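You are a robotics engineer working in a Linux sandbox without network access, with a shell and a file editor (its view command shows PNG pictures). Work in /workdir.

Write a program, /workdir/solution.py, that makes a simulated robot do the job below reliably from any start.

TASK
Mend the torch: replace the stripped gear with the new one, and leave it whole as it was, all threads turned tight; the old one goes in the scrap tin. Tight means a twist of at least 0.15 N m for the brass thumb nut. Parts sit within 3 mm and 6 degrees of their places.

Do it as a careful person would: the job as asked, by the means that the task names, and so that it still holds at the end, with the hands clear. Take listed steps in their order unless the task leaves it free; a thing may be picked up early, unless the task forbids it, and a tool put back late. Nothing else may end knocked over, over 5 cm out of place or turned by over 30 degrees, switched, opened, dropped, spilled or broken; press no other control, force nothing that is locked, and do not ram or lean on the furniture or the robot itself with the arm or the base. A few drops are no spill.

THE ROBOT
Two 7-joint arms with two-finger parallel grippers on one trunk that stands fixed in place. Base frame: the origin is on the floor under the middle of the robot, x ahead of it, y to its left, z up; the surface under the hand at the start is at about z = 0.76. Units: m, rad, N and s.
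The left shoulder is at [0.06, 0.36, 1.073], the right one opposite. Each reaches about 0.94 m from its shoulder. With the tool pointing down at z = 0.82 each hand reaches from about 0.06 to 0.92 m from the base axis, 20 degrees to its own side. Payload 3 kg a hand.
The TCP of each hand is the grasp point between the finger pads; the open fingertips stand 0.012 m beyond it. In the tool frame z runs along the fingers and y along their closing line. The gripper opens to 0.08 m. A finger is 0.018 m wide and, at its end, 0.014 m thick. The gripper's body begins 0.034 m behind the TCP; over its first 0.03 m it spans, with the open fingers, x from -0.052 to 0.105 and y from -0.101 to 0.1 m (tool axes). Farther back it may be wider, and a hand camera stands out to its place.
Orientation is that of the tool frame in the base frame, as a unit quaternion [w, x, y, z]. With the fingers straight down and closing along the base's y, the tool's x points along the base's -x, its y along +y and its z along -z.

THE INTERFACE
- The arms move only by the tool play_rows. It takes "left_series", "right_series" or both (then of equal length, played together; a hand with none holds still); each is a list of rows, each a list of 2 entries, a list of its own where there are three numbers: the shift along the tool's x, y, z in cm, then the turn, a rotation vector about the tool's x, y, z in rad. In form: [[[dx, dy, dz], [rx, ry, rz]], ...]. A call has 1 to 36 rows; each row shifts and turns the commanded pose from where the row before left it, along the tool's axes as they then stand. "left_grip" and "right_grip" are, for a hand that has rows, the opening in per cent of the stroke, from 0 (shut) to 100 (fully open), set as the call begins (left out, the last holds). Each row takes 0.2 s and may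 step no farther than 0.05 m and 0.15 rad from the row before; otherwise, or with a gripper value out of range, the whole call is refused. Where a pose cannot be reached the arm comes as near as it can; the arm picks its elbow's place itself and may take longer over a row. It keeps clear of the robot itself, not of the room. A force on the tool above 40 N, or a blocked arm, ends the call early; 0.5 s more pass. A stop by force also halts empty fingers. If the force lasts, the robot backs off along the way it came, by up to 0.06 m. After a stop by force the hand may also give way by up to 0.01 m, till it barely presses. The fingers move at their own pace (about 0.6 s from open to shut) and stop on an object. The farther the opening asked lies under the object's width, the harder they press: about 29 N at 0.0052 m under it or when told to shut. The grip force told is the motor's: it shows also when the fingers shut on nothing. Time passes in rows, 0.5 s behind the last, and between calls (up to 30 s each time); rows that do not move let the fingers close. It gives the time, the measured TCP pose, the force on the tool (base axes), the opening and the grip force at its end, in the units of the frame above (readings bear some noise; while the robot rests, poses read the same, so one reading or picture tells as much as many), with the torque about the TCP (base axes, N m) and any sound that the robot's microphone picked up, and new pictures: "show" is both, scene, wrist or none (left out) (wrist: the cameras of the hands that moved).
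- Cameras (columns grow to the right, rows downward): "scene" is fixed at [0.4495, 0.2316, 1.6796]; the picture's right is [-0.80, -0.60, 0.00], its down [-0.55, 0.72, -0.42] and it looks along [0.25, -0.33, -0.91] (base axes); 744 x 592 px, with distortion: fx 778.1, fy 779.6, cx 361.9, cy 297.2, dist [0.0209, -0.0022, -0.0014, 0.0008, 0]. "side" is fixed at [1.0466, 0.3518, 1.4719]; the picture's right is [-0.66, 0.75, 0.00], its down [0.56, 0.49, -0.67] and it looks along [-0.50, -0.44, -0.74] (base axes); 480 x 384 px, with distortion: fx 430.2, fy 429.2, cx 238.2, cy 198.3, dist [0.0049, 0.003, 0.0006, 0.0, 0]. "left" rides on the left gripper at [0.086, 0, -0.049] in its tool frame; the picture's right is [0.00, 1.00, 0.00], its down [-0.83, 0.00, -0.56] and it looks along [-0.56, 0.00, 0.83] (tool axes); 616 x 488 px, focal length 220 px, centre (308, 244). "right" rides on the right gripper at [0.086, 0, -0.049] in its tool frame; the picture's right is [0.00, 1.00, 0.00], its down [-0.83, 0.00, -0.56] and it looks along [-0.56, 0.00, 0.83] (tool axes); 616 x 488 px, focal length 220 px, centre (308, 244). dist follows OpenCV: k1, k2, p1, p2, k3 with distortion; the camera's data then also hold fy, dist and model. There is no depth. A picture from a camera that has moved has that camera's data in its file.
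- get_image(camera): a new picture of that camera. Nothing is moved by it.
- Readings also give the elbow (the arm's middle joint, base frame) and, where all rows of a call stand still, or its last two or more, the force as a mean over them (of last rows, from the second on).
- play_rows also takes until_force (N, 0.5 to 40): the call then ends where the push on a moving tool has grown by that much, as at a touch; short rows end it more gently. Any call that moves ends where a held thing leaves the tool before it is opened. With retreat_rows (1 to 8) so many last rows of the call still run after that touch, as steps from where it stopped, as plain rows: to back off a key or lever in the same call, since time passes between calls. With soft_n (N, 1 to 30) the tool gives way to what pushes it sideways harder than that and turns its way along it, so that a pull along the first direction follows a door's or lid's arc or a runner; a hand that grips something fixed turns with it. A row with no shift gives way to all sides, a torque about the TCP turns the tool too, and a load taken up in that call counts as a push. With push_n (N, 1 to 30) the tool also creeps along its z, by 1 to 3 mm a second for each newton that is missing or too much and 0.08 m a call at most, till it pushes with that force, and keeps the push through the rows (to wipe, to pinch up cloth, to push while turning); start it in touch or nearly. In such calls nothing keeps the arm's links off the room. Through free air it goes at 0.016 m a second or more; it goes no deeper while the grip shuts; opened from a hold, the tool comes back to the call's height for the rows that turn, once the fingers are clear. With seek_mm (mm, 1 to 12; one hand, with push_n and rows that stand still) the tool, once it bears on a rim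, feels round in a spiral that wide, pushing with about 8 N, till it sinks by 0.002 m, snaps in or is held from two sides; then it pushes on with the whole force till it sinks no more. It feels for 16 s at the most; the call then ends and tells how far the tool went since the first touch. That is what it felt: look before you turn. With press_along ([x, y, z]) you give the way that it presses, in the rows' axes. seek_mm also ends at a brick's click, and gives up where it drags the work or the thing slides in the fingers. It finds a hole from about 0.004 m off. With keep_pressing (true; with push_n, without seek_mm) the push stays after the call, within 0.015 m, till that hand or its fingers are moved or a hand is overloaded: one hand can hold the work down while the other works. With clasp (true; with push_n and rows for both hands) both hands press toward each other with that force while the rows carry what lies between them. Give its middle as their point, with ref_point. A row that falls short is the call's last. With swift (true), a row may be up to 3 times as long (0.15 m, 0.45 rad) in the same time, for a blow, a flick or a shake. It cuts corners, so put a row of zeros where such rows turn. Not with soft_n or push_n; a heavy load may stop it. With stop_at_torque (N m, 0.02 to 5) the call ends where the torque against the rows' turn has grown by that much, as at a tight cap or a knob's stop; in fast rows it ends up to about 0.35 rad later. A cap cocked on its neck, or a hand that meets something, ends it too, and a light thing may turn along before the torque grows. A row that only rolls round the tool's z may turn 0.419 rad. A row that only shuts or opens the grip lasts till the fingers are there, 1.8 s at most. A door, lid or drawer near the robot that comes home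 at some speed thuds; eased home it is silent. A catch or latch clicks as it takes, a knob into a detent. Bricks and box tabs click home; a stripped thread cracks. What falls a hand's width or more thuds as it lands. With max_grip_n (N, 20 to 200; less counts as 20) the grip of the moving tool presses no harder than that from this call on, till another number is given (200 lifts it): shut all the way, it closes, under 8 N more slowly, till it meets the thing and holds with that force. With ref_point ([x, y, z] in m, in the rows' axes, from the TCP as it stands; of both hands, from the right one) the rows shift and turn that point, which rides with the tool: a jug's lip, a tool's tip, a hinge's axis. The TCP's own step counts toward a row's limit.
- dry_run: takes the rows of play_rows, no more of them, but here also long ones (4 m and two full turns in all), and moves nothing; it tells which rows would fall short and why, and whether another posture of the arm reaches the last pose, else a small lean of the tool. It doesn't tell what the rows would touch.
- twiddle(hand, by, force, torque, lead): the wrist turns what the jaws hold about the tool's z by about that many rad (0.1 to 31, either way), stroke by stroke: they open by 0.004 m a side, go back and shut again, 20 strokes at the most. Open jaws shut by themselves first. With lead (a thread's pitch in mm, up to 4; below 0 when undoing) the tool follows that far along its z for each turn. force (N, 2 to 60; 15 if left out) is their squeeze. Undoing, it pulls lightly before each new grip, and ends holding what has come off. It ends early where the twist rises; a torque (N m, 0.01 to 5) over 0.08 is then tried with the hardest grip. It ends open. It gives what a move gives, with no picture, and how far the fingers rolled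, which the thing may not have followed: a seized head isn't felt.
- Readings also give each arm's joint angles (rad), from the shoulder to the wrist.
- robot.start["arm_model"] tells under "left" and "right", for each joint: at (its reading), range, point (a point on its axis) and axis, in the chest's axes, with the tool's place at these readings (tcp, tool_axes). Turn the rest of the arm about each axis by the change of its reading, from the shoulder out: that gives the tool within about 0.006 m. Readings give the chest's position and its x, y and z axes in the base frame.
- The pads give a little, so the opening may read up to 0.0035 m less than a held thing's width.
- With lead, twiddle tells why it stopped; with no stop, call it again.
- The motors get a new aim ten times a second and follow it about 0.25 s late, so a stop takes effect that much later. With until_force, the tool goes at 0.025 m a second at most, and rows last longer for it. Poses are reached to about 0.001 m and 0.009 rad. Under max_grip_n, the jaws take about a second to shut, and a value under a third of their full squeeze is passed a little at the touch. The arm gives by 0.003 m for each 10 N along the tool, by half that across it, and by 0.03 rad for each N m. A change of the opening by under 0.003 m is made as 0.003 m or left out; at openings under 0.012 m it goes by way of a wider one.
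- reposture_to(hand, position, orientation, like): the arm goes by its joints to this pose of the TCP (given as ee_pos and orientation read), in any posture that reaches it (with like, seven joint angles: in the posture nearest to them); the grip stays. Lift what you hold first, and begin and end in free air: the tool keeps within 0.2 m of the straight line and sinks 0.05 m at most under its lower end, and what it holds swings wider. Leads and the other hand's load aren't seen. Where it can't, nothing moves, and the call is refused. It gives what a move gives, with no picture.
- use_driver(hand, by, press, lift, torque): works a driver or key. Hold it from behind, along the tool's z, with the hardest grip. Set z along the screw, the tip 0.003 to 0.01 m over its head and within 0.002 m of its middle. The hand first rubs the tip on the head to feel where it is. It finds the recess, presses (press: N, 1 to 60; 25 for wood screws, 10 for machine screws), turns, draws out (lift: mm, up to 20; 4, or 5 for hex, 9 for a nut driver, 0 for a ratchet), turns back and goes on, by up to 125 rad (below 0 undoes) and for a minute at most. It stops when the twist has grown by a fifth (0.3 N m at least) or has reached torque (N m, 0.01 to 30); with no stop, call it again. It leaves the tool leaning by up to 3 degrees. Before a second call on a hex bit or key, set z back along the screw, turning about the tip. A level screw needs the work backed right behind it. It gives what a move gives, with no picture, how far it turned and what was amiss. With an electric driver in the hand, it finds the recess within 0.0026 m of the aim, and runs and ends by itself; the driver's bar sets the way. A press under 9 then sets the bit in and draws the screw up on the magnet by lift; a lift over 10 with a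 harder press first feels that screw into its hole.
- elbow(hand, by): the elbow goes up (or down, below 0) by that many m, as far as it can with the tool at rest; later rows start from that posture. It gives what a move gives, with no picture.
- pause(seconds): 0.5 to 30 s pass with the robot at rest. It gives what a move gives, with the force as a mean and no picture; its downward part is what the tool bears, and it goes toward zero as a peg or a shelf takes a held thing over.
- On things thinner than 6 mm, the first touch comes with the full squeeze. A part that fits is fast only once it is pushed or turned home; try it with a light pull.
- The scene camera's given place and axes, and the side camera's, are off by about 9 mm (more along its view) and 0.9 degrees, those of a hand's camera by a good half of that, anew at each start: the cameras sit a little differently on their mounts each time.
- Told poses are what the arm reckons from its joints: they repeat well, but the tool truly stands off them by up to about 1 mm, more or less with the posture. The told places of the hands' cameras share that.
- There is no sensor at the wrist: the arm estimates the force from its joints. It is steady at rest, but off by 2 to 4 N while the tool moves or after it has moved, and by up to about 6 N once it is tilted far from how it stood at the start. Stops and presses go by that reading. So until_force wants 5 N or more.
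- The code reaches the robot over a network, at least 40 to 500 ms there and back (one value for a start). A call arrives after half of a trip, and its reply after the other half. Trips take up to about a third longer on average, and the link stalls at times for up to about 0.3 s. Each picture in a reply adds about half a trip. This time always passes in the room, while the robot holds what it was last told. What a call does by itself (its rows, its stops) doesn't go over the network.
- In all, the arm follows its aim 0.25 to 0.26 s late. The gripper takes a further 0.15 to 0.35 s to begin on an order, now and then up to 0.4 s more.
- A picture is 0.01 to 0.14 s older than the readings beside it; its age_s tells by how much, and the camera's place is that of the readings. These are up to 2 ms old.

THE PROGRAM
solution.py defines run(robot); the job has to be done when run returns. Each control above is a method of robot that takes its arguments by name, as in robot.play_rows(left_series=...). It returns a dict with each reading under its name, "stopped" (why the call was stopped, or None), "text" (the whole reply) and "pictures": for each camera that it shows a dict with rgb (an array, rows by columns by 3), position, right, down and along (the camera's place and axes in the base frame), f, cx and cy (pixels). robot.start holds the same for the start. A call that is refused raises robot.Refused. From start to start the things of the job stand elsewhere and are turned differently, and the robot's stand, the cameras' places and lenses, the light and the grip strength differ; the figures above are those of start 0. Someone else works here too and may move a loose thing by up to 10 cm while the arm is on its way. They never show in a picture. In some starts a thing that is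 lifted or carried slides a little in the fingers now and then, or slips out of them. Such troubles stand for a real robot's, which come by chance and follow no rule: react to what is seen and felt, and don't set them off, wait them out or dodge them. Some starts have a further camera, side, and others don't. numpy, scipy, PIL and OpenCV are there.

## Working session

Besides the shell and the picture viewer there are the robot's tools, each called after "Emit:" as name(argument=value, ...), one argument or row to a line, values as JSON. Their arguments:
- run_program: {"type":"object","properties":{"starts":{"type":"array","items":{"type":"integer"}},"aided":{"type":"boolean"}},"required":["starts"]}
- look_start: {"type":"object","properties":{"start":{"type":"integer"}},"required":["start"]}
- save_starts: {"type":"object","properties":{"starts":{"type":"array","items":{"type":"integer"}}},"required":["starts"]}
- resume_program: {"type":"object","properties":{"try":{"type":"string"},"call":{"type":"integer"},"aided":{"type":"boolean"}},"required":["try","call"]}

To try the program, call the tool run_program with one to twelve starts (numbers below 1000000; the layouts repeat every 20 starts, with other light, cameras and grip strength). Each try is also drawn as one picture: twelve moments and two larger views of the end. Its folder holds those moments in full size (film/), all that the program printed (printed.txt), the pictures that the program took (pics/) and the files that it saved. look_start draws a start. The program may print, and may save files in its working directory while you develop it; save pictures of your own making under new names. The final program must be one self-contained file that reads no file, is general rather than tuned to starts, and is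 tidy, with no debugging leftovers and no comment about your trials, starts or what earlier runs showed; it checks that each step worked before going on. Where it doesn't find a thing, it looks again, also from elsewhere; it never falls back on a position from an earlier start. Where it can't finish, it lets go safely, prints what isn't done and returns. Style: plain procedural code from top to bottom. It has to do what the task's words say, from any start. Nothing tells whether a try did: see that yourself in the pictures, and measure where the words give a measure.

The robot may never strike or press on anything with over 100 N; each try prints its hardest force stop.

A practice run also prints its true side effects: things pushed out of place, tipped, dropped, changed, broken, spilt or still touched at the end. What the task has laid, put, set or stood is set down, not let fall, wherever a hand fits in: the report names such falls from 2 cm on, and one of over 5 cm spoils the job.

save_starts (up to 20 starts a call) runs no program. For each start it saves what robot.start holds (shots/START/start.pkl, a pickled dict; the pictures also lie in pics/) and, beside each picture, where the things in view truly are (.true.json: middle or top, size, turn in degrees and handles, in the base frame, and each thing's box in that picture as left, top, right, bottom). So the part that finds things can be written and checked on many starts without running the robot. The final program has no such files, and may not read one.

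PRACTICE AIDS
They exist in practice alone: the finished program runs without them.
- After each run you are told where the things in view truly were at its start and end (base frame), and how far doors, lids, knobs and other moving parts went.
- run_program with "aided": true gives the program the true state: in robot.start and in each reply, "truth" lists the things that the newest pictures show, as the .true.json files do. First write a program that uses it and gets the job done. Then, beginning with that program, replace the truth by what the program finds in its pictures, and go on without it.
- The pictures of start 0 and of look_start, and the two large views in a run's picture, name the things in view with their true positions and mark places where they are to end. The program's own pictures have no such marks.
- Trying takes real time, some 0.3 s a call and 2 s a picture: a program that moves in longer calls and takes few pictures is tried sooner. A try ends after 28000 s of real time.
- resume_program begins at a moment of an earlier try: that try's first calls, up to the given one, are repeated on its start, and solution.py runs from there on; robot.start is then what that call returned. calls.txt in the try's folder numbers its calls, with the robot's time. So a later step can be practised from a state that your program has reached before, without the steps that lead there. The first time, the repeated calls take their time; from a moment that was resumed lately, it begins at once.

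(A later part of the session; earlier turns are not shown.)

```bash
cd /workdir && cat src/c_vision.py src/d_find.py
```

```text
# ---------------------------------------------------------------- fitting a model's edges to pictures

FOCAL, CENTRE = 220.4, np.array([307.5, 243.5])
OPPONENT = np.array([[0.3, 0.3, 0.3], [1, -1, 0], [0, 1, -1]], np.float32)
LENS = frame(0.086, 0, -0.0486) @ twist(turn=(0, -0.5972, 0)) @ frame(yaw=np.pi / 2)

where = {}
mount = {"left": LENS, "right": LENS}


def pixels(camera, points):
    seen = carry(inv(camera), points)
    return CENTRE + FOCAL * seen[..., :2] / np.maximum(seen[..., 2:], MM)


def rays_through(camera, spots):
    return np.c_[(spots - CENTRE) / FOCAL, np.ones(len(spots))] @ camera[:3, :3].T


def sample(image, spots):
    spots = spots.astype(np.float32)
    return cv2.remap(image, spots[..., 0], spots[..., 1], cv2.INTER_CUBIC, borderMode=cv2.BORDER_REPLICATE)


def make_view(hand, rgb, tool, opening):
    image = cv2.GaussianBlur(rgb.astype(np.float32), (0, 0), 0.6) @ OPPONENT.T
    return {"hand": hand, "rgb": rgb, "image": image, "tool": tool, "opening": opening}


def camera_of(view):
    return view["tool"] @ mount[view["hand"]]


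def finger_solids(opening):
    half = opening / MM / 2
    finger = [box(None, -9.5, 9.5, half, half + 14.5, -6, 12.3), box(None, -11, 11, half + 7, half + 20, -34, -4),
              box(None, -11, 11, half + 7, half + 26, -34, -12)]
    return finger + placed(frame(yaw=np.pi), finger)


def scenery(view, poses):
    """The solids of the given things and of the hand that took the view, and the owner of each."""
    solids = placed(view["tool"], finger_solids(view["opening"]) + [box(None, -34, 34, -102, 102, -100, -33)])
    owners = ["hand"] * len(solids)
    for name, pose in poses.items():
        solids += placed(pose, STANDING_NUT if name in NUTS and posture(pose) is ON_RIM else SOLIDS[name])
        owners += [name] * len(SOLIDS[name])
    return solids, np.array(owners)


def across(camera, points, ways):
    spots = pixels(camera, points)
    along = unit(pixels(camera, points + ways * 0.1 * MM) - spots)
    return spots, np.c_[along[:, 1], -along[:, 0]]


def visible_edges(view, names, poses):
    """Edge points of the named things that part two colours in this view, with the colour step across each."""
    camera = camera_of(view)
    eye = camera[:3, 3]
    solids, owners = scenery(view, poses)
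    spacing = max(4 * distance(poses[names[0]], camera) / FOCAL, 1.5 * MM)
    pieces = {index: outline(solids[index], eye, spacing) for index in np.flatnonzero(np.isin(owners, names))}
    source = np.concatenate([np.full(len(piece[0]), index) for index, piece in pieces.items()])
    points, ways = (np.vstack(column) for column in zip(*pieces.values()))
    spots, normals = across(camera, points, ways)
    probes = spots + np.array([-2.0, -0.5, 0.5, 2.0])[:, None, None] * normals
    first = cast(solids, eye, rays_through(camera, probes.reshape(-1, 2)))[0].reshape(4, -1)
    palette = np.array([COLOURS.get(solid[0], (np.nan,) * 3) for solid in solids] + [COLOURS["floor"]]) @ OPPONENT.T
    colour = palette[first]
    step = colour[2] - colour[1]
    keep = (colour[0] == colour[1]).all(1) & (colour[2] == colour[3]).all(1) & (np.linalg.norm(step, axis=1) > 35)
    keep &= (first[1:3] == source).any(0) & (cast(solids, eye, points - eye)[1] > 0.99)
    keep &= (abs(spots - CENTRE) < CENTRE - 4).all(1)
    return points[keep], normals[keep], step[keep], source[keep]


def find_edges(image, spots, normals, steps, reach):
    """How far along its normal each expected colour step lies, and how clear it is (0: not there)."""
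    stride = 0.5 if reach < 8 else 1.0
    offsets = np.arange(-reach - 2 * stride, reach + 2.1 * stride, stride)
    profile = sample(image, spots[:, None] + normals[:, None] * offsets[:, None])
    slope, offsets = (profile[:, 2:] - profile[:, :-2]) / (2 * stride), offsets[2:-2]
    size = np.linalg.norm(steps, axis=1)[:, None]
    strength = np.linalg.norm(slope, axis=2)
    match = np.where(size > 0, np.einsum("nsc,nc->ns", slope, unit(steps)), strength)
    before, peak, after = match[:, :-2], match[:, 1:-1], match[:, 2:]
    clarity = np.minimum(peak / np.maximum(0.25 * size, 20), 1) * (peak / (strength[:, 1:-1] + 1e-6)) ** 2
    clarity *= (peak >= before) & (peak > after) & (clarity > 0.2)
    best = np.arange(len(spots)), np.argmax(clarity * np.exp(-0.5 * (offsets / reach) ** 2), axis=1)
    fine = (after - before)[best] / np.maximum((2 * peak - before - after)[best], 1e-6)
    return offsets[best[1]] + np.clip(fine, -1, 1) * stride / 2, clarity[best]


def adjust(pose, prior, slack, sightings, scale):
    """The pose that best lays the sighted edge points on their edges and stays within slack of the prior."""
    def misses(trial):
        return np.concatenate([((pixels(camera, carry(trial, points)) - found) * normals).sum(1)
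                               for camera, points, found, normals, _ in sightings])

    clarity = np.concatenate([sighting[4] for sighting in sightings])
    for _ in range(4):
        miss = misses(pose)
        slopes = np.array([misses(pose @ twist(*nudge.reshape(2, 3))) - miss for nudge in np.eye(6) * 1e-5]) / 1e-5
        weight = clarity / (1 + (miss / scale) ** 2) / max(1, scale) ** 2
        hold = 1 / np.asarray(slack) ** 2
        change = np.linalg.solve((slopes * weight) @ slopes.T + np.diag(hold),
                                 -(slopes * weight) @ miss - hold * untwist(inv(prior) @ pose))
        pose = pose @ twist(change[:3], change[3:])
    return pose, np.mean((abs(misses(pose)) < max(1.5, 2.25 * scale)) & (clarity > 0))


def fit(views, names, guess, slack, reaches=(12, 6, 3, 2)):
    """Fits things that move as one; guess is the pose of the first. Gives its pose and the share of edges found."""
    riders = {name: inv(where[names[0]]) @ where[name] for name in names[1:]}
    nearest = min(distance(camera_of(view), guess) for view in views)
    pose, share = guess, 0.0
    for reach in np.maximum(reaches, TOOTH * FOCAL / nearest if "gear" in names[0] else 0):
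        poses = {**where, names[0]: pose, **{name: pose @ offset for name, offset in riders.items()}}
        sightings = []
        for view in views:
            points, normals, steps, _ = visible_edges(view, names, poses)
            if len(points) >= 10:
                spots = pixels(camera_of(view), points)
                offsets, clarity = find_edges(view["image"], spots, normals, steps, reach)
                found = spots + normals * offsets[:, None]
                sightings.append((camera_of(view), carry(inv(pose), points), found, normals, clarity))
        if not sightings:
            return guess, 0.0
        pose, share = adjust(pose, guess, slack, sightings, reach / 3)
    return pose, share


# ---------------------------------------------------------------- calibration and search

def finger_edges(opening):
    """Points on the edges of both fingers in the tool frame, with the direction and colour step of each."""
    points, ways, steps = [], [], []
    for *ends, sign, count in FINGER_EDGES:
        start, end = np.reshape(ends, (2, 3)) * MM + [0, opening / 2, 0]
        for side in (-1, 1):
            points.append(np.linspace(start, end, count + 2)[1:-1] * [1, side, 1])
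            ways.append(np.tile(unit(end - start) * [1, side, 1], (count, 1)))
            steps.append(np.tile(np.array([90.0, 20, 12]) * -side * sign, (count, 1)))
    return np.vstack(points), np.vstack(ways), np.vstack(steps)


def likely_lenses(views):
    """Of many places where the camera might sit on the hand, those that put the fingers on the strongest edges."""
    shifts = (np.array(list(np.ndindex(25, 25, 17))) - [12, 12, 8]) * [0.0015, 0.0015, 0.003] @ LENS[:3, :3].T
    score = 0
    for view in views:
        points, ways, steps = finger_edges(view["opening"])
        spots, aside = pixels(LENS, points - shifts[:, None]), 2.5 * across(LENS, points, ways)[1]
        brightness = cv2.GaussianBlur(view["image"][..., 0], (0, 0), 1.2)
        change = sample(brightness, spots + aside) - sample(brightness, spots - aside)
        score += np.clip(np.where(steps[:, 0], change * np.sign(steps[:, 0]), abs(change) / 2), -40, 40).sum(1)
    return [frame(*shifts[index]) @ LENS for index in np.argsort(-score)[:12]]


def calibrate(hand, views):
    """Finds how the camera really sits on the hand from where the fingers show. Gives the share of edges found."""
    def settle(lens):
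        for reach in (5, 3, 3, 2, 2):
            sightings = []
            for view in views:
                points, ways, steps = finger_edges(view["opening"])
                spots, normals = across(lens, points, ways)
                offsets, clarity = find_edges(view["image"], spots, normals, steps, reach)
                sightings.append((np.eye(4), points, spots + normals * offsets[:, None], normals, clarity))
            seen, share = adjust(inv(lens), inv(LENS), [0.01] * 3 + [0.012] * 3, sightings, reach / 4)
            lens = inv(seen)
        return lens, share

    mount[hand], share = max(map(settle, likely_lenses(views)), key=lambda result: result[1])
    return share


CELL = 0.004
GRID = np.stack(np.meshgrid(np.arange(0.4, 1.15, CELL), np.arange(-0.7, 0.8, CELL), indexing="ij"), axis=-1)


def from_above(views, height, hidden_by):
    """A picture of the plane at a height over the table, made up of the nearest views, and which cells it shows."""
    points = np.dstack([GRID, np.full(GRID.shape[:2], TABLE + height)])
    picture, nearest = np.zeros(points.shape, np.float32), np.full(GRID.shape[:2], 0.6)
    for view in views:
        camera = camera_of(view)
        spots, rays = pixels(camera, points), points - camera[:3, 3]
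        length = np.linalg.norm(rays, axis=2)
        seen = (abs(spots - CENTRE) < CENTRE).all(2) & (length < nearest)
        seen[seen] = cast(scenery(view, hidden_by)[0], camera[:3, 3], rays[seen])[1] > 1
        picture[seen] = sample(cv2.GaussianBlur(view["rgb"], (0, 0), 1), spots)[seen]
        nearest[seen] = length[seen]
    return picture, nearest < 0.6


def border(before, after):
    """The longest straight border from one kind of cell to the other down the rows: its row at each column."""
    before, after = (cv2.erode(np.uint8(kind), np.ones((3, 1))) > 0 for kind in (before, after))
    rows, columns = np.nonzero(before[:-6] & after[6:])
    best, line = 40, None
    for slope in np.linspace(-0.3, 0.3, 121):
        offset = rows - slope * columns + 200
        votes = np.convolve(np.bincount(np.int32(offset + 0.5), minlength=3), np.ones(3), "same")
        if votes.max() > best:
            on_line = abs(offset - votes.argmax()) < 3
            best, line = votes.max(), np.polyfit(columns[on_line], rows[on_line] + 3, 1)
    return None if line is None else np.polyval(line, np.arange(before.shape[1]))


def find_furniture(views):
    """Finds the table's near left corner and the leaflet that stands behind the work."""
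    picture, seen = from_above(views, 0, {})
    brightness = picture.sum(2) + 1
    redness, yellowness = np.moveaxis(-np.diff(picture, axis=2), 2, 0) / brightness
    wood = seen & (redness > 0.14) & (yellowness < 0.24)
    pale = seen & (redness < 0.125) & (yellowness < 0.14) & (brightness > 150)
    (x0, y0), ys = GRID[0, 0], GRID[0, :, 1]
    front, end, foot = border(pale, wood), border(wood.T, pale.T), border(wood, pale)
    if front is not None:
        left = ys[-1] if end is None else y0 + CELL * end[int(np.clip(front.mean() + 20, 0, len(end) - 1))]
        where["table"] = frame(x0 + CELL * np.interp(left, ys, front), left, TABLE, np.arctan(front[0] - front[1]))
    if foot is not None:
        seeds = [frame(x0 + CELL * row, y, TABLE, np.arctan(foot[0] - foot[1])) for row, y in zip(foot[::12], ys[::12])]
        fits = [fit(views, ["leaflet"], seed, [0.01, 0.05, MM, MM, 0.02, 0.03], (16, 8, 4)) for seed in seeds]
        pose, share = max(fits, key=lambda result: result[1])
        if share > 0.5:
            where["leaflet"] = pose


# How to search for a thing: the colour, height and width of its main patch, and how many turns of 30 degrees to try.
LOOKS = {"body": ("yellow", 0.04, 0.06, 12), "cover": ("yellow", 0.035, 0.06, 12), "tin": ("tin", 0.012, 0.06, 6),
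         "bridge": ("blue", 0.004, 0.035, 6), "new gear": ("orange", 0.007, 0.034, 0),
         "old gear": ("umber", 0.006, 0.04, 0), "head nut": ("yellow", 0.014, 0.024, 0),
         "tail nut": ("yellow", 0.014, 0.024, 0)}


def resting(name, guess):
    """How far a thing on the table may be from a fair guess, in shift and turn."""
    if posture(guess) is ON_RIM:
        return [0.0001, 0.03, 0.03, 0.5, 0.002, 0.001]
    return [0.03, 0.03, 0.0015, 0.006, 0.006, 0.5] if LOOKS[name][3] else [0.03, 0.03, 0.0001, 0.002, 0.002, 0.001]


def ways_up(name, pose):
    """A thing's pose and, for a nut, the other poses in which it could lie there."""
    lies = [UPRIGHT, UPTURNED] + [frame(yaw=turn) @ ON_RIM for turn in TURNS[::4]]
    return [footing(pose) @ lie for lie in lies] if name in NUTS else [pose]


def is_vacant(pose, others):
    """Whether a thing can be at a pose, which it can't where another one already is."""
    core = footing(pose) @ box(None, -6, 6, -6, 6, 6.5, 7.5)[2]
    return all(gap(core[None], place @ SHAPES[name]) > 0 for name, place in others.items())


def in_sight(view, name, pose, others):
    """The part of a thing that would show in a view, neither cut off nor hidden by the hand or by other things."""
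    camera = camera_of(view)
    eye = camera[:3, 3]
    points = np.vstack([outline(solid, eye, 0.01)[0] for solid in placed(pose, SOLIDS[name])])
    clear = cast(scenery(view, others)[0], eye, points - eye)[1] > 1
    return np.mean(clear & (abs(pixels(camera, points) - CENTRE) < CENTRE).all(1))


def patch_contrast(tint, seen, width):
    """For each cell, how much a patch of that width stands out from what lies around it."""
    middle, around = (cv2.blur(tint * seen, (size, size)) / (cv2.blur(np.float32(seen), (size, size)) + 0.1)
                      for size in (int(width / CELL), int(3 * width / CELL)))
    return middle - around


def rim_contrast(tint, seen, width):
    """For each cell, how clearly a disc of that width stands out on all sides, which a shadow doesn't."""
    tint, total = np.where(seen, tint, np.nan), 0
    for turn in TURNS:
        way = np.array([np.cos(turn), np.sin(turn)])
        inner, outer = (np.roll(tint, np.int32(np.round(way * (width / 2 / CELL + off))), (0, 1)) for off in (-0.7, 1.2))
        total += np.nan_to_num(np.tanh((inner - outer) / 15))
    return total


def search(views, names):
    """Looks on the table for things that move as one, round their last place if they have been seen before.
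    Gives the first one's pose and the share found."""
    colour, height, width, turns = LOOKS[names[0]]
    others = {name: pose for name, pose in where.items() if name not in (*names, "table")}
    picture, seen = from_above(views, height, others)
    x, y, _ = np.moveaxis(carry(inv(where["table"]), np.dstack([GRID, 0 * seen])), 2, 0)
    seen &= (x > 0.004) & (x < 0.36) & (y < -0.004)
    tint = picture @ OPPONENT.T @ unit(OPPONENT @ np.subtract(COLOURS[colour], COLOURS["wood"]))
    contrast = (patch_contrast if turns else rim_contrast)(tint, seen, width) * seen
    last = where.get(names[0], NOWHERE)
    if last[2, 3] > 0:
        contrast *= np.linalg.norm(GRID - last[:2, 3], axis=2) < 0.16
    best = np.eye(4), 0.0
    for _ in range(8 if turns else 100):
        if contrast.max() < 2 or best[1] > 0.85:
            break
        spot = GRID[np.unravel_index(contrast.argmax(), contrast.shape)]
        contrast[np.linalg.norm(GRID - spot, axis=2) < (width if turns else 0.007)] = 0
        seed = frame(*spot, TABLE)
        view = max(views, key=lambda view: in_sight(view, names[0], seed, others) / distance(camera_of(view), seed))
        for guess in [seed @ frame(yaw=turn * np.pi / 6) for turn in range(turns)] or ways_up(names[0], seed):
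            slack = resting(names[0], guess)
            pose, _ = fit([view], names, guess, slack, (20, 12, 6) if turns else (6, 4))
            pose, share = fit([view], names, level(footing(pose)) @ posture(pose), slack, (4, 2))
            share *= min(in_sight(view, names[0], pose, others) / 0.6, 1) * is_vacant(pose, others)
            best = max(best, (pose, share), key=lambda result: result[1])
    return best
```

```bash
cd /workdir && cat src/e_plan.py src/f_move.py
```

```text
# ---------------------------------------------------------------- room and reach

DOWN = np.diag([-1.0, 1, -1, 1])
SIDE = {"left": 1, "right": -1}
AMPLE, SCANT, HOVER = 0.01, 0.003, 0.05
SHAPES = {name: np.array([solid[2] for solid in solids]) for name, solids in SOLIDS.items()}
HAND = np.array([solid[2] for solid in finger_solids(0.032) + [
    box(None, -52, 35, -102, 102, -130, -34), box(None, 30, 106, -30, 30, -110, -34),
    box(None, -58, 58, -58, 58, -330, -130)]])

# Where each part sits in the torch.
SEATS = {"body": frame(), "old gear": frame(PIN * MM, 0, 0.012), "new gear": frame(PIN * MM, 0, 0.012),
         "bridge": frame(DOWELS * MM, 0, 0.031), "cover": frame(0, 0, 0.012), "crank": frame(AXLE * MM, 0, 0.012),
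         "head nut": frame(STUDS[0] * MM, 0, 0.051), "tail nut": frame(STUDS[1] * MM, 0, 0.051)}
ROUND = NUTS + ("old gear", "new gear")

# How each part is gripped, in mm: the TCP's x and z in the part, the opening to come with, the opening once shut.
GRIPS = {"head nut": (0, 17.5, 32, 23.5), "tail nut": (0, 17.5, 32, 23.5), "old gear": (0, 22, 24, 12.3),
         "new gear": (0, 22, 24, 12.3), "bridge": (0, 21, 19, 10.5), "cover": (-4, 54.5, 28, 13.5),
         "crank": (0, 69, 32, 19.2)}
LEANS = np.arange(-7, 4) / 10
TURNS = np.arange(24) * np.pi / 12
SWING = 1.65

torch = [name for name in SEATS if name != "new gear"]


def with_riders(name):
    return ["cover", "crank"] if name == "cover" else [name]


def group(name):
    """The things that now move as one with the named thing, the leading one first."""
    return list(torch) if name in torch else with_riders(name)


def detach(names):
    torch[:] = [name for name in torch if name not in names]


def relocate(names, pose):
    change = pose @ inv(where[names[0]])
    for name in names:
        where[name] = change @ where[name]


def bulk(names):
    return np.concatenate([where[name] @ SHAPES[name] for name in names])


def obstacles(ignored=()):
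    names = [name for name in where if name not in (*ignored, "table")]
    return bulk(names) if names else NOWHERE[None]


def gap(ones, others):
    """A lower bound on the distance between two sets of boxes; below 0 where they may overlap."""
    def apart(ones, others):
        half = np.linalg.norm(ones[:, :3, :3], axis=1)
        local = abs(inv(ones)[:, None, :3] @ others[None])
        return ((local[..., 3] - 1 - local[..., :3].sum(3)) * half[:, None]).max(2)

    return np.maximum(apart(ones, others), apart(others, ones).T).min()


def shoulder(hand):
    return np.array([0.06, 0.36 * SIDE[hand], 1.073])


def middle_heading(hand, pose):
    x, y, _ = pose[:3, 3] - shoulder(hand)
    return np.arctan2(y, x) - 0.8 * SIDE[hand]


def heading(hand, pose):
    """The hand's yaw, counted on from the middle of its wrist's range."""
    middle = middle_heading(hand, pose)
    return middle + wrap(yaw_of(pose @ DOWN) - middle)


def spare_reach(hand, pose):
    wrist, axis = carry(pose, [0, 0, -0.2104]) - shoulder(hand), pose[:3, 2]
    wrist -= 0.088 * unit(wrist - (wrist @ axis) * axis)
    return min(0.714 - np.linalg.norm(wrist), 0.1 * (2.85 - abs(heading(hand, pose) - middle_heading(hand, pose))))


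def room(hand, pose, blocks):
    """How far a pose of the hand is from touching something or from being out of reach."""
    spare, heights = spare_reach(hand, pose), (pose @ HAND)[-3:, 2]
    over_table = min(heights[:, 3] - abs(heights[:, :3]).sum(1)) - TABLE
    return spare if spare < -0.02 else min(spare, over_table, gap(pose @ HAND, blocks))


def grip_on(name, pose, turn=0.0, lean=0.0):
    """The hand's pose for gripping a part that stands at pose."""
    x, z = np.array(GRIPS[name][:2]) * MM
    tips = footing(pose) @ frame(x, 0, z - 0.012 + 0.006 * abs(lean), turn)
    if tips[2, 2] > 0.99:
        tips = level(tips, tips[2, 3])
    return tips @ twist(turn=(0, -lean, 0)) @ frame(z=0.012) @ DOWN


def best_grip(hand, name, pose, lean=0.0, either_way=False, ignored=()):
    """The room that the best grip on a loose part at pose leaves, and the hand's turn against the part for it."""
    blocks = obstacles([*with_riders(name), *ignored])
    turns = TURNS if name in ROUND and posture(pose) is not ON_RIM else TURNS[::12] if either_way else TURNS[:1]

    def merit(turn):
        grip = grip_on(name, pose, turn, lean)
        spare = min(room(hand, grip, blocks), room(hand, raised(grip, HOVER), blocks), 2 * AMPLE)
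        return spare - 0.0002 * abs(heading(hand, grip) + 0.8 * SIDE[hand]), turn

    return max(map(merit, turns))


def on_table(shapes):
    """How far the boxes stay from the table's front edge and left end, and before the line of the leaflet's foot."""
    local = inv(where["table"]) @ shapes
    low, high = (local[:, :2, 3] + side * abs(local[:, :2, :3]).sum(2) for side in (-1, 1))
    depth = (inv(where["table"]) @ where["leaflet"])[0, 3] if "leaflet" in where else 0.25
    return min(low[:, 0].min(), -high[:, 1].max(), depth + 0.01 - high[:, 0].max())


def work_poses(body):
    """Poses that the left hand has to take at a torch that lies at body."""
    poses = [grip_on(name, body @ SEATS[name]) for name in ("new gear", "bridge", "cover")]
    poses += [grip_on("crank", body @ SEATS["crank"], turn) for turn in np.linspace(0, SWING, 5)]
    return poses + [grip_on(nut, body @ SEATS[nut], yaw - yaw_of(body)) for nut in NUTS for yaw in (-1.1, 0, 1.1)]


def displacement(place):
    """How far the torch lies from a place, measured at its nuts."""
    return max(distance(level(place) @ SEATS[nut], level(where["body"]) @ SEATS[nut]) for nut in NUTS)


def best_torch_place():
    """The nearest place for the torch that gives the left hand room and reach for the work."""
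    blocks = obstacles(torch + ["new gear"])

    def merit(place):
        shapes = place @ SHAPES["body"]
        rooms = np.minimum([room("left", pose, blocks) for pose in work_poses(place)], 0.02)
        worst = min(rooms[:8].min(), rooms[9::3].min(), gap(shapes, blocks), on_table(shapes) + 0.025)
        away = displacement(place)
        return worst + 0.3 * (rooms.mean() + rooms.min()) - 0.06 * away - 0.002 * (away > MM)

    shifts = [(x, y) for x, y in product(np.arange(-6, 7) * 0.009, repeat=2) if np.hypot(x, y) < 0.056]
    return max((frame(*shift) @ where["body"] @ frame(yaw=turn) for shift in shifts for turn in (-0.2, 0, 0.2)), key=merit)


def shortfall(spare):
    """The detour that it is worth to get ample room instead."""
    return 6000 * (AMPLE - spare) ** 2


def free_spot(hand, name, near, turn=0.0, lean=0.0, kept_free=()):
    """A place on the table where a hand with this grip can set a part down and the left hand take it upright.
    Gives the room there and the part's pose."""
    blocks = obstacles(with_riders(name))
    taken = np.concatenate([blocks, *kept_free])
    shapes = inv(where[name]) @ bulk(with_riders(name))
    spots = [carry(where["table"], [x, y, 0]) for x in np.arange(0.03, 0.28, 0.015) for y in np.arange(-0.03, -0.9, -0.02)]

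    def detour(spot):
        stretch = np.linalg.norm((spot - shoulder("left"))[:2])
        inset = carry(inv(where["table"]), spot)[0]
        return np.linalg.norm(spot[:2] - near[:2, 3]) + 0.7 * max(stretch - 0.7, 0) + 1.5 * max(0.07 - inset, 0)

    checks = [lambda pose: min(spare_reach(hand, grip_on(name, pose, turn, lean)), on_table(pose @ shapes) - 0.01),
              lambda pose: gap(pose @ shapes, taken) - 0.005,
              lambda pose: room(hand, grip_on(name, pose, turn, lean), blocks),
              lambda pose: AMPLE if (hand, turn, lean) == ("left", 0, 0) else best_grip("left", name, pose)[0]]
    least, best = np.inf, None
    for spot in sorted(spots, key=detour):
        for yaw in TURNS[::2]:
            pose, spare = frame(*spot, yaw), AMPLE
            cost = detour(spot) + 0.02 * abs(wrap(yaw - yaw_of(where[name])))
            for check in checks:
                if cost + shortfall(spare) < least:
                    spare = min(spare, check(pose))
            if cost + shortfall(spare) < least:
                least, best = cost + shortfall(spare), (spare, pose)
    return best


# ---------------------------------------------------------------- moving and looking

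STILL = [[0, 0, 0], [0, 0, 0]]
# Ways round an obstacle: how much higher, how much nearer to the robot, and what parts of the turn are made halfway.
DETOURS = sorted(product(np.arange(0, 0.2, 0.012), (0, 0.04, 0.08, 0.16, 0.24), ([0.5], [0], [1], [0, 1])),
                 key=lambda way: way[0] + way[1])
RESTS = {hand: frame(0.45, 0.45 * side, 1.03) @ DOWN for hand, side in SIDE.items()}
EASY_POSTURE = [0, 0.3, 0, 2, 0, 1, 0]

state = {}
tool = {}
held = {"left": {}, "right": {}}
lens_offsets = {"left": [], "right": []}


class Stuck(Exception):
    pass


def set_tool(hand, pose):
    tool[hand] = pose
    where.update({name: pose @ offset for name, offset in held[hand].items()})


def note(reply):
    state["reply"] = reply
    for hand in SIDE:
        w, x, y, z = reply[hand + "_orientation"]
        set_tool(hand, twist(reply[hand + "_ee_pos"], Rotation.from_quat([x, y, z, w]).as_rotvec()))


def width(hand):
    return state["reply"][hand + "_grip_width"]


def play(hand, rows, opening=None, **options):
    """Plays rows for one hand and tells why they were stopped, or None."""
    if opening is not None:
        options[hand + "_grip"] = opening / 0.08 * 100
    for first in range(0, len(rows), 36):
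        note(state["robot"].play_rows(**{hand + "_series": rows[first:first + 36]}, **options))
        if state["reply"]["stopped"]:
            break
    return state["reply"]["stopped"]


def set_fingers(hand, opening, **options):
    play(hand, [STILL], opening, **options)


def look(hand):
    play(hand, [STILL], show="wrist")
    picture = state["reply"]["pictures"][hand]
    axes = np.transpose([picture[axis] for axis in ("right", "down", "along")])
    camera = twist(picture["position"], Rotation.from_matrix(axes).as_rotvec())
    lens_offsets[hand].append(untwist(inv(tool[hand] @ LENS) @ camera))
    set_tool(hand, camera @ inv(LENS @ twist(*np.mean(lens_offsets[hand], axis=0).reshape(2, 3))))
    return make_view(hand, picture["rgb"], tool[hand], width(hand))


def between(hand, start, end, step):
    """Poses along the straight way from start to end, without start, turning within the wrist's range."""
    start, end = (np.r_[pose[:3, 3], heading(hand, pose), untwist(inv(level(pose @ DOWN)) @ pose @ DOWN)[3:]]
                  for pose in (start, end))
    count = int(max(np.linalg.norm((end - start)[:3]) / step, np.linalg.norm((end - start)[3:]) / 0.13)) + 1
    return [frame(*way[:4]) @ twist(turn=way[4:]) @ DOWN for way in np.linspace(start, end, count + 1)[1:]]


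def route(hand, corners, step):
    return corners[:1] + [pose for leg in zip(corners, corners[1:]) for pose in between(hand, *leg, step)]


def move(hand, *targets, step=0.02, **options):
    poses = route(hand, [tool[hand], *targets], step)
    changes = [untwist(inv(one) @ other) for one, other in zip(poses, poses[1:])]
    return play(hand, [[list(change[:3] * 100), list(change[3:])] for change in changes], **options)


def feel(hand, target):
    """Moves slowly until the hand is there, or has touched something twice."""
    if move(hand, target, step=0.004, until_force=7) and distance(tool[hand], target) > 0.004:
        move(hand, target, step=0.004, until_force=7)


def roll(hand, angle, rate=0.4, rise=0.0, **options):
    """Turns the hand about its own axis, counterclockwise as seen from above, once it has risen or begun to push."""
    count = int(abs(angle) / rate) + 1
    first = [[[0, 0, -100 * rise], [0, 0, 0]]] if rise else [STILL] * 3 * ("push_n" in options)
    return play(hand, first + [[[0, 0, 0], [0, 0, -angle / count]]] * count, **options)


def sweep(hand, target):
    """Goes through free air by the joints, which also unwinds the arm."""
    x, y, z, w = Rotation.from_matrix(target[:3, :3]).as_quat()
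    note(state["robot"].reposture_to(hand=hand, position=list(target[:3, 3]), orientation=[w, x, y, z], like=EASY_POSTURE))


def travel(hand, target, **options):
    """Goes up, over and down to target, as low as leaves the hand and its load clear. The other hand makes way."""
    other = "right" if hand == "left" else "left"
    if target is not RESTS[hand] and distance(tool[other], RESTS[other]) > 0.03:
        travel(other, RESTS[other])
        sweep(other, RESTS[other])
    blocks = obstacles(held[hand])
    moving = np.concatenate([HAND] + [offset @ SHAPES[name] for name, offset in held[hand].items()])
    best = -np.inf, None
    for rise, back, parts in DETOURS:
        top = max(tool[hand][2, 3], target[2, 3]) + rise
        first, last = (raised(pose, top - pose[2, 3]) for pose in (tool[hand], target))
        straight = np.array(route(hand, [first, last], 0.02))
        middles = straight[np.int32(np.multiply(parts, len(straight) - 1))]
        middles[:, :3, 3] = (first + last)[:3, 3] / 2 - [back, 0, 0]
        way = [first, *middles, last]
        clearance = min(min(gap(pose @ moving, blocks), spare_reach(hand, pose) + 0.012)
                        for pose in route(hand, way, 0.02))
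        best = max(best, (clearance - 0.02 * (rise + back), way), key=lambda option: option[0])
        if best[0] > 0.007:
            break
    return move(hand, *best[1], target, step=0.02 if held[hand] else 0.03, **options)
```

```bash
cd /workdir && cat src/g_handle.py
```

```text
# ---------------------------------------------------------------- finding, taking and setting down

# The share of a thing's edges that must show for it to count as seen: beyond doubt, anywhere, where it was expected.
PLAIN, SURE, FAIR = 0.8, 0.6, 0.42


def over_edge(y, ahead):
    """A place high over the table's front edge."""
    edge = carry(where["table"], [0, y - where["table"][1, 3], 0])[0] if "table" in where else 0.5
    return frame(edge + ahead, y, 1.0)


def overlook(hand, y, ahead=0.0, **options):
    travel(hand, over_edge(y, ahead) @ DOWN, **options)
    return look(hand)


def survey():
    """Calibrates the hands' cameras and finds the table, the leaflet, the torch, the tin and the new gear."""
    where.update({name: NOWHERE @ SEATS[name] for name in torch})
    find_furniture([overlook("left", 0.3)])
    for ahead, aside in ((0.01, 0), (0.05, 0.06), (-0.04, -0.06)):
        views, calibrated = [], True
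        for hand, ys in (("right", (-0.3, -0.16, -0.02)), ("left", (0.06, 0.22, 0.38))):
            views += [overlook(hand, y + aside, ahead, opening=opening) for y, opening in zip(ys, (0.075, 0.05, 0.03))]
            calibrated &= calibrate(hand, views[-3:]) > 0.75
        find_furniture(views)
        missing = ["body", "tin", "new gear"]
        for name in list(missing) if "table" in where else []:
            pose, share = search(views, group(name))
            if share > SURE:
                where.setdefault(name, pose)
                relocate(group(name), pose)
                missing.remove(name)
        if calibrated and not missing and "leaflet" in where:
            return
    if missing or not calibrated:
        raise Stuck("not seen: " + ", ".join(missing or ["the fingers"]))


def search_fallen(hand, names):
    """Looks from two places for a part that may be back in its seat, or lie on other things and aslant, near where
    it was last. Gives its pose and the share found."""
    name, start = names[0], tool[hand]
    views = []
    for back, rise in ((0, 0.03), (0.07, 0.05)):
        move(hand, frame(-back, 0, rise) @ start)
        views.append(look(hand))
    others = {thing: pose for thing, pose in where.items() if thing not in names}
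    ground = [solid for thing, pose in others.items() for solid in placed(pose, SOLIDS[thing])]
    last, seat = level(where[name]), where["body"] @ SEATS.get(name, NOWHERE)
    guesses = [seat] if distance(last, level(seat)) < 0.04 else []
    for shift in sorted(product(np.arange(-5, 6) * 0.01, repeat=2), key=np.linalg.norm)[:97]:
        above = frame(*shift, 0.1) @ last
        drop = min(cast(ground, above[:3, 3], np.array([[0, 0, -1.0]]))[1][0], 0.1)
        guesses += ways_up(name, raised(above, -drop))
    best = where[name], 0.0
    for guess in guesses:
        slack = np.maximum(resting(name, guess), [0.02, 0.02, 0.02, 0.3, 0.3, 0])
        pose, share = fit(views, names, guess, slack, (16, 10, 6, 3, 2))
        if guess is not seat:
            share *= min(min(in_sight(view, name, pose, others) for view in views) / 0.5, 1)
            share *= (0.8 + 0.2 * footing(pose)[2, 2]) * is_vacant(pose, others)
        best = max(best, (settled(pose), share), key=lambda result: result[1])
        if best[1] > PLAIN:
            break
    return best


def find(hand, name, fallen=False):
    """Sees where a thing now is, from elsewhere if need be. Tells whether it was where it was thought."""
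    names, start = group(name), tool[hand]
    before = settled(where[names[0]])
    if fallen:
        pose, share = search_fallen(hand, names)
    else:
        view = look(hand)
        tries = product(ways_up(names[0], before), ((6, 3, 2), (24, 12, 6, 3, 2)))
        pose, share = max((fit([view], names, guess, resting(names[0], guess), reaches) for guess, reaches in tries),
                          key=lambda result: result[1])
        if share > (FAIR if distance(pose, before) < 0.004 else SURE):
            relocate(names, pose)
            return distance(pose, before) < 0.012
        pose, share = search([view], names) if lies_flat(before) else search_fallen(hand, names)
    for aside, ahead in ((0, 0.03), (0.1, 0), (-0.1, 0), (0.22, 0), (-0.22, 0), (0, 0.07)):
        if share <= (PLAIN if lies_flat(pose) else SURE):
            sighting = search([overlook(hand, before[1, 3] + aside, ahead)], names)
            pose, share = max((pose, share), sighting, key=lambda result: result[1])
    if share <= SURE:
        raise Stuck(f"the {names[0]} is nowhere to be seen")
    if names[0] == "bridge" and abs(wrap(yaw_of(pose) - yaw_of(before))) > np.pi / 2:
        pose = pose @ frame(yaw=np.pi)
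    relocate(names, pose)
    if fallen or distance(pose, before) > 0.006:
        return False
    travel(hand, start)
    return True


def shut_on(hand, name):
    """Shuts the fingers and tells whether they have stopped on the part."""
    set_fingers(hand, 0, max_grip_n=20 if "gear" in name else 36)
    return abs(width(hand) - GRIPS[name][3] * MM) < 0.0025


def release(hand, name):
    set_fingers(hand, GRIPS[name][2] * MM)
    held[hand] = {}
    move(hand, raised(tool[hand], HOVER), step=0.012)


def grasp(hand, name, turn=0.0, lean=0.0):
    """Comes over a part, looks at it once more and grips it. Tells whether that worked."""
    travel(hand, raised(grip_on(name, where[name], turn, lean), HOVER), opening=GRIPS[name][2] * MM)
    if not find(hand, name):
        return False
    grip = grip_on(name, where[name], turn, lean)
    move(hand, raised(grip, 0.03), step=0.008)
    feel(hand, grip)
    if distance(tool[hand], grip) < 0.003 and shut_on(hand, name):
        return True
    release(hand, name)
    return False


def hold(hand, names):
    held[hand] = {name: inv(tool[hand]) @ where[name] for name in names}


def still_held(hand, view):
    """Sees how the load sits in the fingers. If it has slipped out, finds it again and tells False."""
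    names = list(held[hand])
    name = names[0]
    if view["opening"] < 0.6 * GRIPS[name][3] * MM:
        held[hand] = {}
        set_fingers(hand, GRIPS[name][2] * MM)
        find(hand, name, fallen=True)
        return False
    slack = [0.0001, 0.0001, 0.002, 0.002, 0.01, 0.001] if name in ROUND else [0.002, 0.001, 0.002, 0.01, 0.05, 0.02]
    pose, share = fit([view], [name], where[name], slack)
    if share > SURE:
        relocate(names, pose)
        hold(hand, names)
    return True


def lift(hand, name):
    """Lifts the gripped part straight off the table or out of the torch. Tells whether it has come along."""
    names = with_riders(name)
    height = STATIONS[name][0][0] * MM if name in torch else 0.02
    detach(names)
    hold(hand, names)
    move(hand, raised(tool[hand], height), step=0.005)
    return still_held(hand, look(hand))


def set_down(hand, name, goal):
    """Carries the load to goal and sets it down. Tells whether it stayed in the fingers till then."""
    goal = goal @ posture(DOWN @ held[hand][name])
    travel(hand, raised(goal @ inv(held[hand][name]), 0.03))
    if not still_held(hand, look(hand)):
        return False
    feel(hand, raised(goal @ inv(held[hand][name]), -0.002))
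    if (where[name] - goal)[2, 3] > 0.012:
        raise Stuck(f"something is in the way of the {name}")
    release(hand, name)
    return True


def ways_to_grip(name):
    """Ways to grip a loose part as (room, turn, hand, lean), the plainest first."""
    ways = [(*best_grip(hand, name, where[name], lean, True), hand, lean) for hand in SIDE for lean in LEANS]
    return sorted(ways, key=lambda way: 0.005 * abs(way[3]) + 0.001 * (way[2] == "right") - min(way[0], 0.005))


def bring_near(name, near, kept_free=()):
    """Tries to move a loose part, with either hand, to where the left hand can take it upright from the table."""
    for least in (SCANT, -0.003, -0.008):
        for spare, turn, hand, lean in ways_to_grip(name):
            if spare > least - SCANT:
                spare, spot = free_spot(hand, name, near, turn, lean, kept_free)
                if spare > least:
                    return grasp(hand, name, turn, lean) and lift(hand, name) and set_down(hand, name, spot)
    raise Stuck(f"the {name} lies where no hand can get at it")


def handy(name):
    """Whether the left hand can take a loose part as it lies."""
    return lies_flat(where[name]) and best_grip("left", name, where[name])[0] > SCANT


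def turn_over(nut):
    """Rights a nut that the left hand holds upside down: the right hand takes it by its top and sets it down."""
    near, meeting = where[nut], over_edge(0, 0.09)
    travel("left", meeting @ DOWN)
    if not still_held("left", look("left")):
        return
    sweep("left", meeting @ twist(turn=(-np.pi / 2, 0, 0)) @ frame(yaw=np.pi / 4) @ DOWN)
    grip = where[nut] @ grip_on(nut, frame(), np.pi / 2)
    sweep("right", grip @ frame(z=-0.12))
    move("right", grip @ frame(z=-0.025), opening=0.04)
    feel("right", grip)
    if shut_on("right", nut):
        held["left"], held["right"] = {}, {nut: inv(grip_on(nut, frame()))}
    holder, free = ("left", "right") if held["left"] else ("right", "left")
    set_fingers(free, 0.04)
    move(free, tool[free] @ frame(z=-0.12))
    sweep(free, RESTS[free])
    sweep(holder, meeting @ DOWN)
    if still_held(holder, look(holder)):
        set_down(holder, nut, free_spot(holder, nut, near)[1])


def pick(name):
    """Takes a part into the left hand, upright and the way round in which it goes into the torch."""
    for _ in range(10):
        if name in held["left"]:
            return
        if name not in torch:
            if not handy(name):
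                bring_near(name, where[name])
                continue
            turn = best_grip("left", name, where[name])[1]
            where[name] = footing(where[name]) @ frame(yaw=turn) @ posture(where[name])
        if grasp("left", name) and lift("left", name) and posture(where[name]) is UPTURNED:
            turn_over(name)
    raise Stuck(f"the {name} could not be picked up")


def park(name, near, kept_free=()):
    """Takes a part and lays it on the table, out of the way."""
    for _ in range(6):
        pick(name)
        spare, spot = free_spot("left", name, near, kept_free=kept_free)
        if spare < -0.005:
            raise Stuck(f"there is no room on the table for the {name}")
        if set_down("left", name, spot):
            return
    raise Stuck(f"the {name} keeps slipping out of the fingers")
```

```bash
cd /workdir && cat src/h_steps.py src/i_run.py
```

```text
# ---------------------------------------------------------------- work at the torch

# Stops on a part's way in, in mm: height over its seat, and shift toward the tail that keeps it off the head's flange.
STATIONS = {"old gear": [(60, 0)], "new gear": [(60, 0), (20, 0)], "bridge": [(42, 0), (14, 0)],
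            "cover": [(65, 2.5), (34, 2.5), (20, 0)], "head nut": [(30, 0), (11, 0)], "tail nut": [(30, 0), (11, 0)]}
THREAD, PITCH, FREE_TURNS = 0.0062, 0.001, 5.7
NUDGE = 0.1
# Pressed down this hard, the torch stays put on the table up to a twist of about 0.25 N m on a nut.
PRESS = 20


def follow_torch(view, pivot="body", turn=0.0):
    """Follows small shifts of the torch while the hand works at it. It may also have turned about a pivot.
    Tells whether it was seen."""
    names = sorted(torch, key=lambda name: name != pivot)
    slack = [0.003, 0.003, 0.001, 0.004, 0.004, 0.03 + abs(turn)]
    pose, share = fit([view], [name for name in names if name != "crank"], where[pivot] @ frame(yaw=turn / 2), slack,
                      (16, 10, 6, 3, 2))
    if share > FAIR:
        relocate(names, pose)
    return share > FAIR


def slide_torch(place, slack):
    """Slides the whole torch over the table by its head nut."""
    for _ in range(4):
        if displacement(place) < slack:
            return
        if grasp("left", "head nut", -yaw_of(where["head nut"])):
            change = level(place) @ inv(level(where["body"]))
            move("left", change @ tool["left"], step=0.004)
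            relocate(torch, change @ where["body"])
            release("left", "head nut")
            find("left", "body")


def make_room():
    """Brings the new gear and the torch to where the left hand can work, and gives that place of the torch."""
    place = best_torch_place()
    future = place @ SHAPES["body"]
    for _ in range(6):
        if handy("new gear") and (displacement(place) < 0.006 or gap(bulk(["new gear"]), future) > 0.015):
            break
        bring_near("new gear", where["new gear"], [future])
    slide_torch(place, 0.006)
    return place


def swing_crank(goal):
    """Turns the crank by its hub until it is seen to stand at the angle goal against the torch."""
    for _ in range(6):
        travel("left", raised(grip_on("crank", where["crank"]), HOVER), opening=GRIPS["crank"][2] * MM)
        find("left", "body")
        view = look("left")
        pose, share = max((fit([view], ["crank"], where["crank"] @ frame(yaw=turn), [0.002] * 3 + [0.01, 0.01, 0.3])
                           for turn in np.linspace(-0.9, 0.9, 13)), key=lambda result: result[1])
        angle = wrap(yaw_of(pose if share > FAIR else where["crank"]) - yaw_of(where["body"]))
        where["crank"] = where["body"] @ SEATS["crank"] @ frame(yaw=angle)
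        if abs(angle - goal) < (0.2 if goal else 0.04):
            return
        if grasp("left", "crank"):
            roll("left", goal - angle, 0.08)
            where["crank"] = where["crank"] @ frame(yaw=goal - angle)
            release("left", "crank")
    raise Stuck("the crank would not turn")


def stroke_limits(nut):
    """The least and greatest heading between which the left hand can turn freely over a nut."""
    seat, blocks = where["body"] @ SEATS[nut], obstacles(torch + [nut])
    yaws = middle_heading("left", seat) + np.arange(-2.3, 2.31, 0.1)
    rooms = np.array([room("left", grip_on(nut, seat, yaw - yaw_of(seat)), blocks) for yaw in yaws])
    changes = np.flatnonzero(np.diff(np.r_[0, rooms > SCANT, 0]))
    first, after = max(changes.reshape(-1, 2), key=lambda run: run[1] - run[0], default=(0, 0))
    if after - first < 4:
        raise Stuck(f"there is no room to turn the {nut}")
    return yaws[first], yaws[after - 1]


def leeway(nut, way):
    """How far the left hand can still turn a nut that way round (1: undoing, -1: doing up)."""
    return way * (stroke_limits(nut)[int(way > 0)] - heading("left", tool["left"]))


def nut_seat(nut, yaw, rise):
    return SEATS[nut] @ frame(z=rise, yaw=yaw - yaw_of(where["body"]))


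def grip_nut(nut, way):
    """Grips a nut on its stud for a full stroke that way round."""
    if not any(grasp("left", nut, stroke_limits(nut)[int(way < 0)] - yaw_of(where[nut])) for _ in range(4)):
        raise Stuck(f"the {nut} could not be gripped")


def regrip(nut, way, rise=0.0):
    """Opens round a nut that stands rise over its seat and grips it afresh for a full stroke that way round."""
    yaw = stroke_limits(nut)[int(way < 0)]
    set_fingers("left", GRIPS[nut][2] * MM)
    roll("left", yaw - heading("left", tool["left"]), rise=0.024)
    where[nut] = where["body"] @ nut_seat(nut, yaw, rise)
    if follow_torch(look("left")):
        move("left", grip_on(nut, where[nut]), step=0.005)
        if shut_on("left", nut):
            return
        release("left", nut)
    grip_nut(nut, way)


def turn_nut(angle, **options):
    """Makes one stroke and gives the turns made."""
    start = heading("left", tool["left"])
    roll("left", angle, **options)
    return abs(heading("left", tool["left"]) - start) / (2 * np.pi)


def drags_torch(nut, way, nudges, **options):
    """Turns the gripped nut in small steps and tells whether the torch comes along."""
    start = yaw_of(where["body"])
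    for _ in range(nudges):
        if leeway(nut, way) < NUDGE:
            regrip(nut, way)
        roll("left", way * NUDGE, **options)
        if not follow_torch(look("left"), nut, way * NUDGE):
            regrip(nut, way)
        if way * wrap(yaw_of(where["body"]) - start) > 0.6 * NUDGE:
            return True
    return False


def comes_off(nut):
    """Lifts the gripped nut a little and sees whether the torch stays on the table."""
    grip = tool["left"]
    move("left", raised(grip, 0.005), step=0.002)
    rest = [name for name in torch if name != nut]
    pose, share = fit([look("left")], rest, where["body"], [0.003, 0.003, 0.005, 0.03, 0.03, 0.03])
    if share > FAIR and ((pose - where["body"]) @ SEATS[nut])[2, 3] < 0.002:
        return True
    move("left", grip, step=0.002)
    return False


def loosen(nut):
    """Turns the gripped nut briskly off its seat, with the torch pressed to the table, until it turns on its own."""
    for push in (8, 15, 22):
        roll("left", min(0.78, leeway(nut, 1)), push_n=push)
        regrip(nut, 1)
        if not drags_torch(nut, 1, 4):
            return
        regrip(nut, 1)
    raise Stuck(f"the {nut} would not come loose")


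def unscrew(nut):
    """Undoes a nut stroke by stroke and lifts it off."""
    grip_nut(nut, 1)
    loosen(nut)
    turns = 0.17
    while turns < 12:
        turns += turn_nut(leeway(nut, 1))
        if turns > THREAD / PITCH + 0.3 and comes_off(nut):
            where[nut] = where["body"] @ nut_seat(nut, heading("left", tool["left"]), THREAD + 0.005)
            return lift("left", nut)
        regrip(nut, 1, min(turns * PITCH, THREAD))
    raise Stuck(f"the {nut} would not come off")


def insert(name, seat):
    """Lowers the held part to seat, a pose in the torch, looking on the way. Tells whether it got there."""
    def aim(height, shift=0, aside=0):
        return where["body"] @ frame(shift * MM, aside * MM, height * MM) @ seat @ inv(held["left"][name])

    # The cover hides what is under it, so the torch is first looked at from beside it.
    lookout = 130 * np.sign(inv(where["body"])[1, 3]) if name == "cover" else 0
    for _ in range(5):
        if travel("left", aim(*STATIONS[name][0], lookout)) and not still_held("left", look("left")):
            return False
        if not find("left", "body"):
            continue
        for station in STATIONS[name]:
            feel("left", aim(*station))
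            view = look("left")
            follow_torch(view)
            if not still_held("left", view):
                return False
        feel("left", aim(*STATIONS[name][-1]))
        feel("left", aim(-1.5))
        if not still_held("left", look("left")):
            return False
        if (where[name] - where["body"] @ seat)[2, 3] < 0.002:
            return True
        move("left", raised(tool["left"], (aim(*STATIONS[name][0]) - tool["left"])[2, 3]), step=0.005)
    raise Stuck(f"the {name} would not go in")


def mount_part(name):
    """Puts a part from the table into its place in the torch, and sees that it sits there."""
    names = with_riders(name)
    slack = [0.0001, 0.0001, 0.003, 0.01, 0.01, 0.001] if name in ROUND else [0.003, 0.003, 0.003, 0.05, 0.05, 0.1]
    for _ in range(6):
        pick(name)
        if not insert(name, SEATS[name]):
            continue
        release("left", name)
        torch.extend(names)
        find("left", "body")
        seat = where["body"] @ SEATS[name]
        pose, share = fit([look("left")], [name], seat, slack)
        if share < FAIR:
            detach(names)
            find("left", name, fallen=True)
        elif distance(pose, seat) < 0.0035 and pose[2, 2] > np.cos(0.09):
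            return relocate(names, seat)
        else:
            relocate(names, pose)
    raise Stuck(f"the {name} does not sit in its place")


def tighten(nut):
    """Runs the gripped nut down until the torch turns with it, and twists it on with the torch pressed to the table.
    Tells whether it is tight, which shows in that the torch can be turned back by it."""
    turns = 0.0
    while turns < FREE_TURNS - 0.02:
        stroke = min(leeway(nut, -1), 2 * np.pi * (FREE_TURNS - turns))
        turns += turn_nut(-stroke, push_n=10) if turns < 0.7 else turn_nut(-stroke)
        regrip(nut, -1, THREAD - turns * PITCH)
    for _ in range(3):
        if not drags_torch(nut, -1, 90):
            break
        drags = 0
        for _ in range(3):
            drags += drags_torch(nut, -1, 8, push_n=PRESS)
            if drags == 2:
                break
            regrip(nut, -1)
        regrip(nut, 1)
        if drags_torch(nut, 1, 5):
            release("left", nut)
            return True
    release("left", nut)
    return False


def screw_on(nut):
    for _ in range(4):
        pick(nut)
        if insert(nut, nut_seat(nut, stroke_limits(nut)[1], THREAD)):
            torch.append(nut)
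            held["left"] = {}
            if tighten(nut):
                return
            unscrew(nut)
    raise Stuck(f"the {nut} would not come tight")


# ---------------------------------------------------------------- the old gear

def tin_goal(hand, turn, lean):
    """The room that a hand with this grip has in the tin, and the old gear's pose there."""
    middle = where["tin"][:2, 3]
    goal = frame(*middle + 0.006 * unit(shoulder(hand)[:2] - middle), TABLE + 0.004)
    spare, yaw = best_grip(hand, "old gear", goal, lean, ignored=["tin"])
    return spare, goal @ frame(yaw=yaw - turn)


def put_in_tin(hand, turn, lean):
    """Lays the held old gear in the tin if the hand reaches there. Tells whether the gear is seen in it."""
    for _ in range(3):
        spare, goal = tin_goal(hand, turn, lean)
        if spare < -0.004:
            return False
        travel(hand, raised(goal @ inv(held[hand]["old gear"]), HOVER))
        if not still_held(hand, look(hand)):
            break
        find(hand, "tin")
        if distance(tin_goal(hand, turn, lean)[1], goal) < 0.015:
            if set_down(hand, "old gear", tin_goal(hand, turn, lean)[1]):
                relocate(["old gear"], level(where["old gear"], TABLE + 0.004))
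                if fit([look(hand)], ["old gear"], where["old gear"], resting("old gear", goal))[1] < FAIR:
                    find(hand, "old gear", fallen=True)
            break
    return not held[hand] and distance(where["old gear"], where["tin"]) < 0.03


def take_old_gear_out():
    """Takes the old gear straight to the tin if the left hand reaches that far. Tells whether it is there."""
    pick("old gear")
    if tin_goal("left", 0, 0)[0] > SCANT and put_in_tin("left", 0, 0):
        return True
    park("old gear", where["tin"], room_needed("old gear"))
    return False


def scrap_old_gear():
    """Takes the old gear from the table to the tin, with whichever hand can."""
    for _ in range(6):
        ways = [(min(spare, tin_goal(hand, turn, lean)[0], 0.008) - 0.005 * abs(lean), turn, hand, lean)
                for spare, turn, hand, lean in ways_to_grip("old gear")]
        spare, turn, hand, lean = max(ways, key=lambda way: way[0])
        if spare < -0.004:
            bring_near("old gear", where["tin"])
        elif grasp(hand, "old gear", turn, lean) and lift(hand, "old gear"):
            if put_in_tin(hand, turn, lean):
                return
            if held[hand]:
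                set_down(hand, "old gear", free_spot(hand, "old gear", where["old gear"], turn, lean)[1])
    raise Stuck("the old gear is not in the tin")


# ---------------------------------------------------------------- the job

def room_needed(name):
    """The space that the hand will need at the torch and at the other parts while this one lies on the table.
    The old gear also keeps off the torch, which drifts while its nuts are done up."""
    poses = work_poses(where["body"])[:2]
    for part in {"new gear", "bridge"} - {name, *torch}:
        poses.append(grip_on(part, where[part], best_grip("left", part, where[part])[1]))
    drift = [where["body"] @ box(None, -160, 108, -54, 54, 0, 50)[2][None]] if name == "old gear" else []
    return [pose @ HAND for pose in poses] + drift


def later_spots():
    """The space that the cover, the bridge and the old gear will take up on the table."""
    now, parts = dict(where), list(torch)
    for nut in NUTS:
        relocate([nut], NOWHERE)
    for name, near in (("cover", "body"), ("bridge", "body"), ("old gear", "tin")):
        relocate(with_riders(name), free_spot("left", name, where[near], kept_free=room_needed(name))[1])
        torch.remove(name)
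    taken = bulk(["cover", "crank", "bridge", "old gear"])
    where.update(now)
    torch[:] = parts
    return taken


def take_nut_off(nut):
    unscrew(nut)
    park(nut, where[nut], [later_spots()])


def take_out(name):
    park(name, where["body"], room_needed(name))


def let_go():
    """Sets down whatever is still held and takes the hands clear."""
    for hand in SIDE:
        for name in list(held[hand])[:1]:
            with suppress(Stuck):
                set_down(hand, name, free_spot(hand, name, where[name])[1])
        held[hand] = {}
        set_fingers(hand, min(max(width(hand) + 0.008, 0.019), 0.08))
        travel(hand, RESTS[hand])


def run(robot):
    state["robot"] = robot
    note(robot.start)
    try:
        survey()
        home = where["body"]
        place = make_room()
        swing_crank(SWING)
        take_nut_off("tail nut")
        slide_torch(place, 0.008)
        take_nut_off("head nut")
        take_out("cover")
        take_out("bridge")
        scrapped = take_old_gear_out()
        mount_part("new gear")
        mount_part("bridge")
        mount_part("cover")
        swing_crank(SWING)
        screw_on("head nut")
        slide_torch(place, 0.008)
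        screw_on("tail nut")
        slide_torch(place, 0.015)
        swing_crank(0)
        if not scrapped:
            scrap_old_gear()
        slide_torch(home, 0.015)
        print("Done.")
    except (Stuck, robot.Refused) as trouble:
        print("Not done:", trouble)
    let_go()
```

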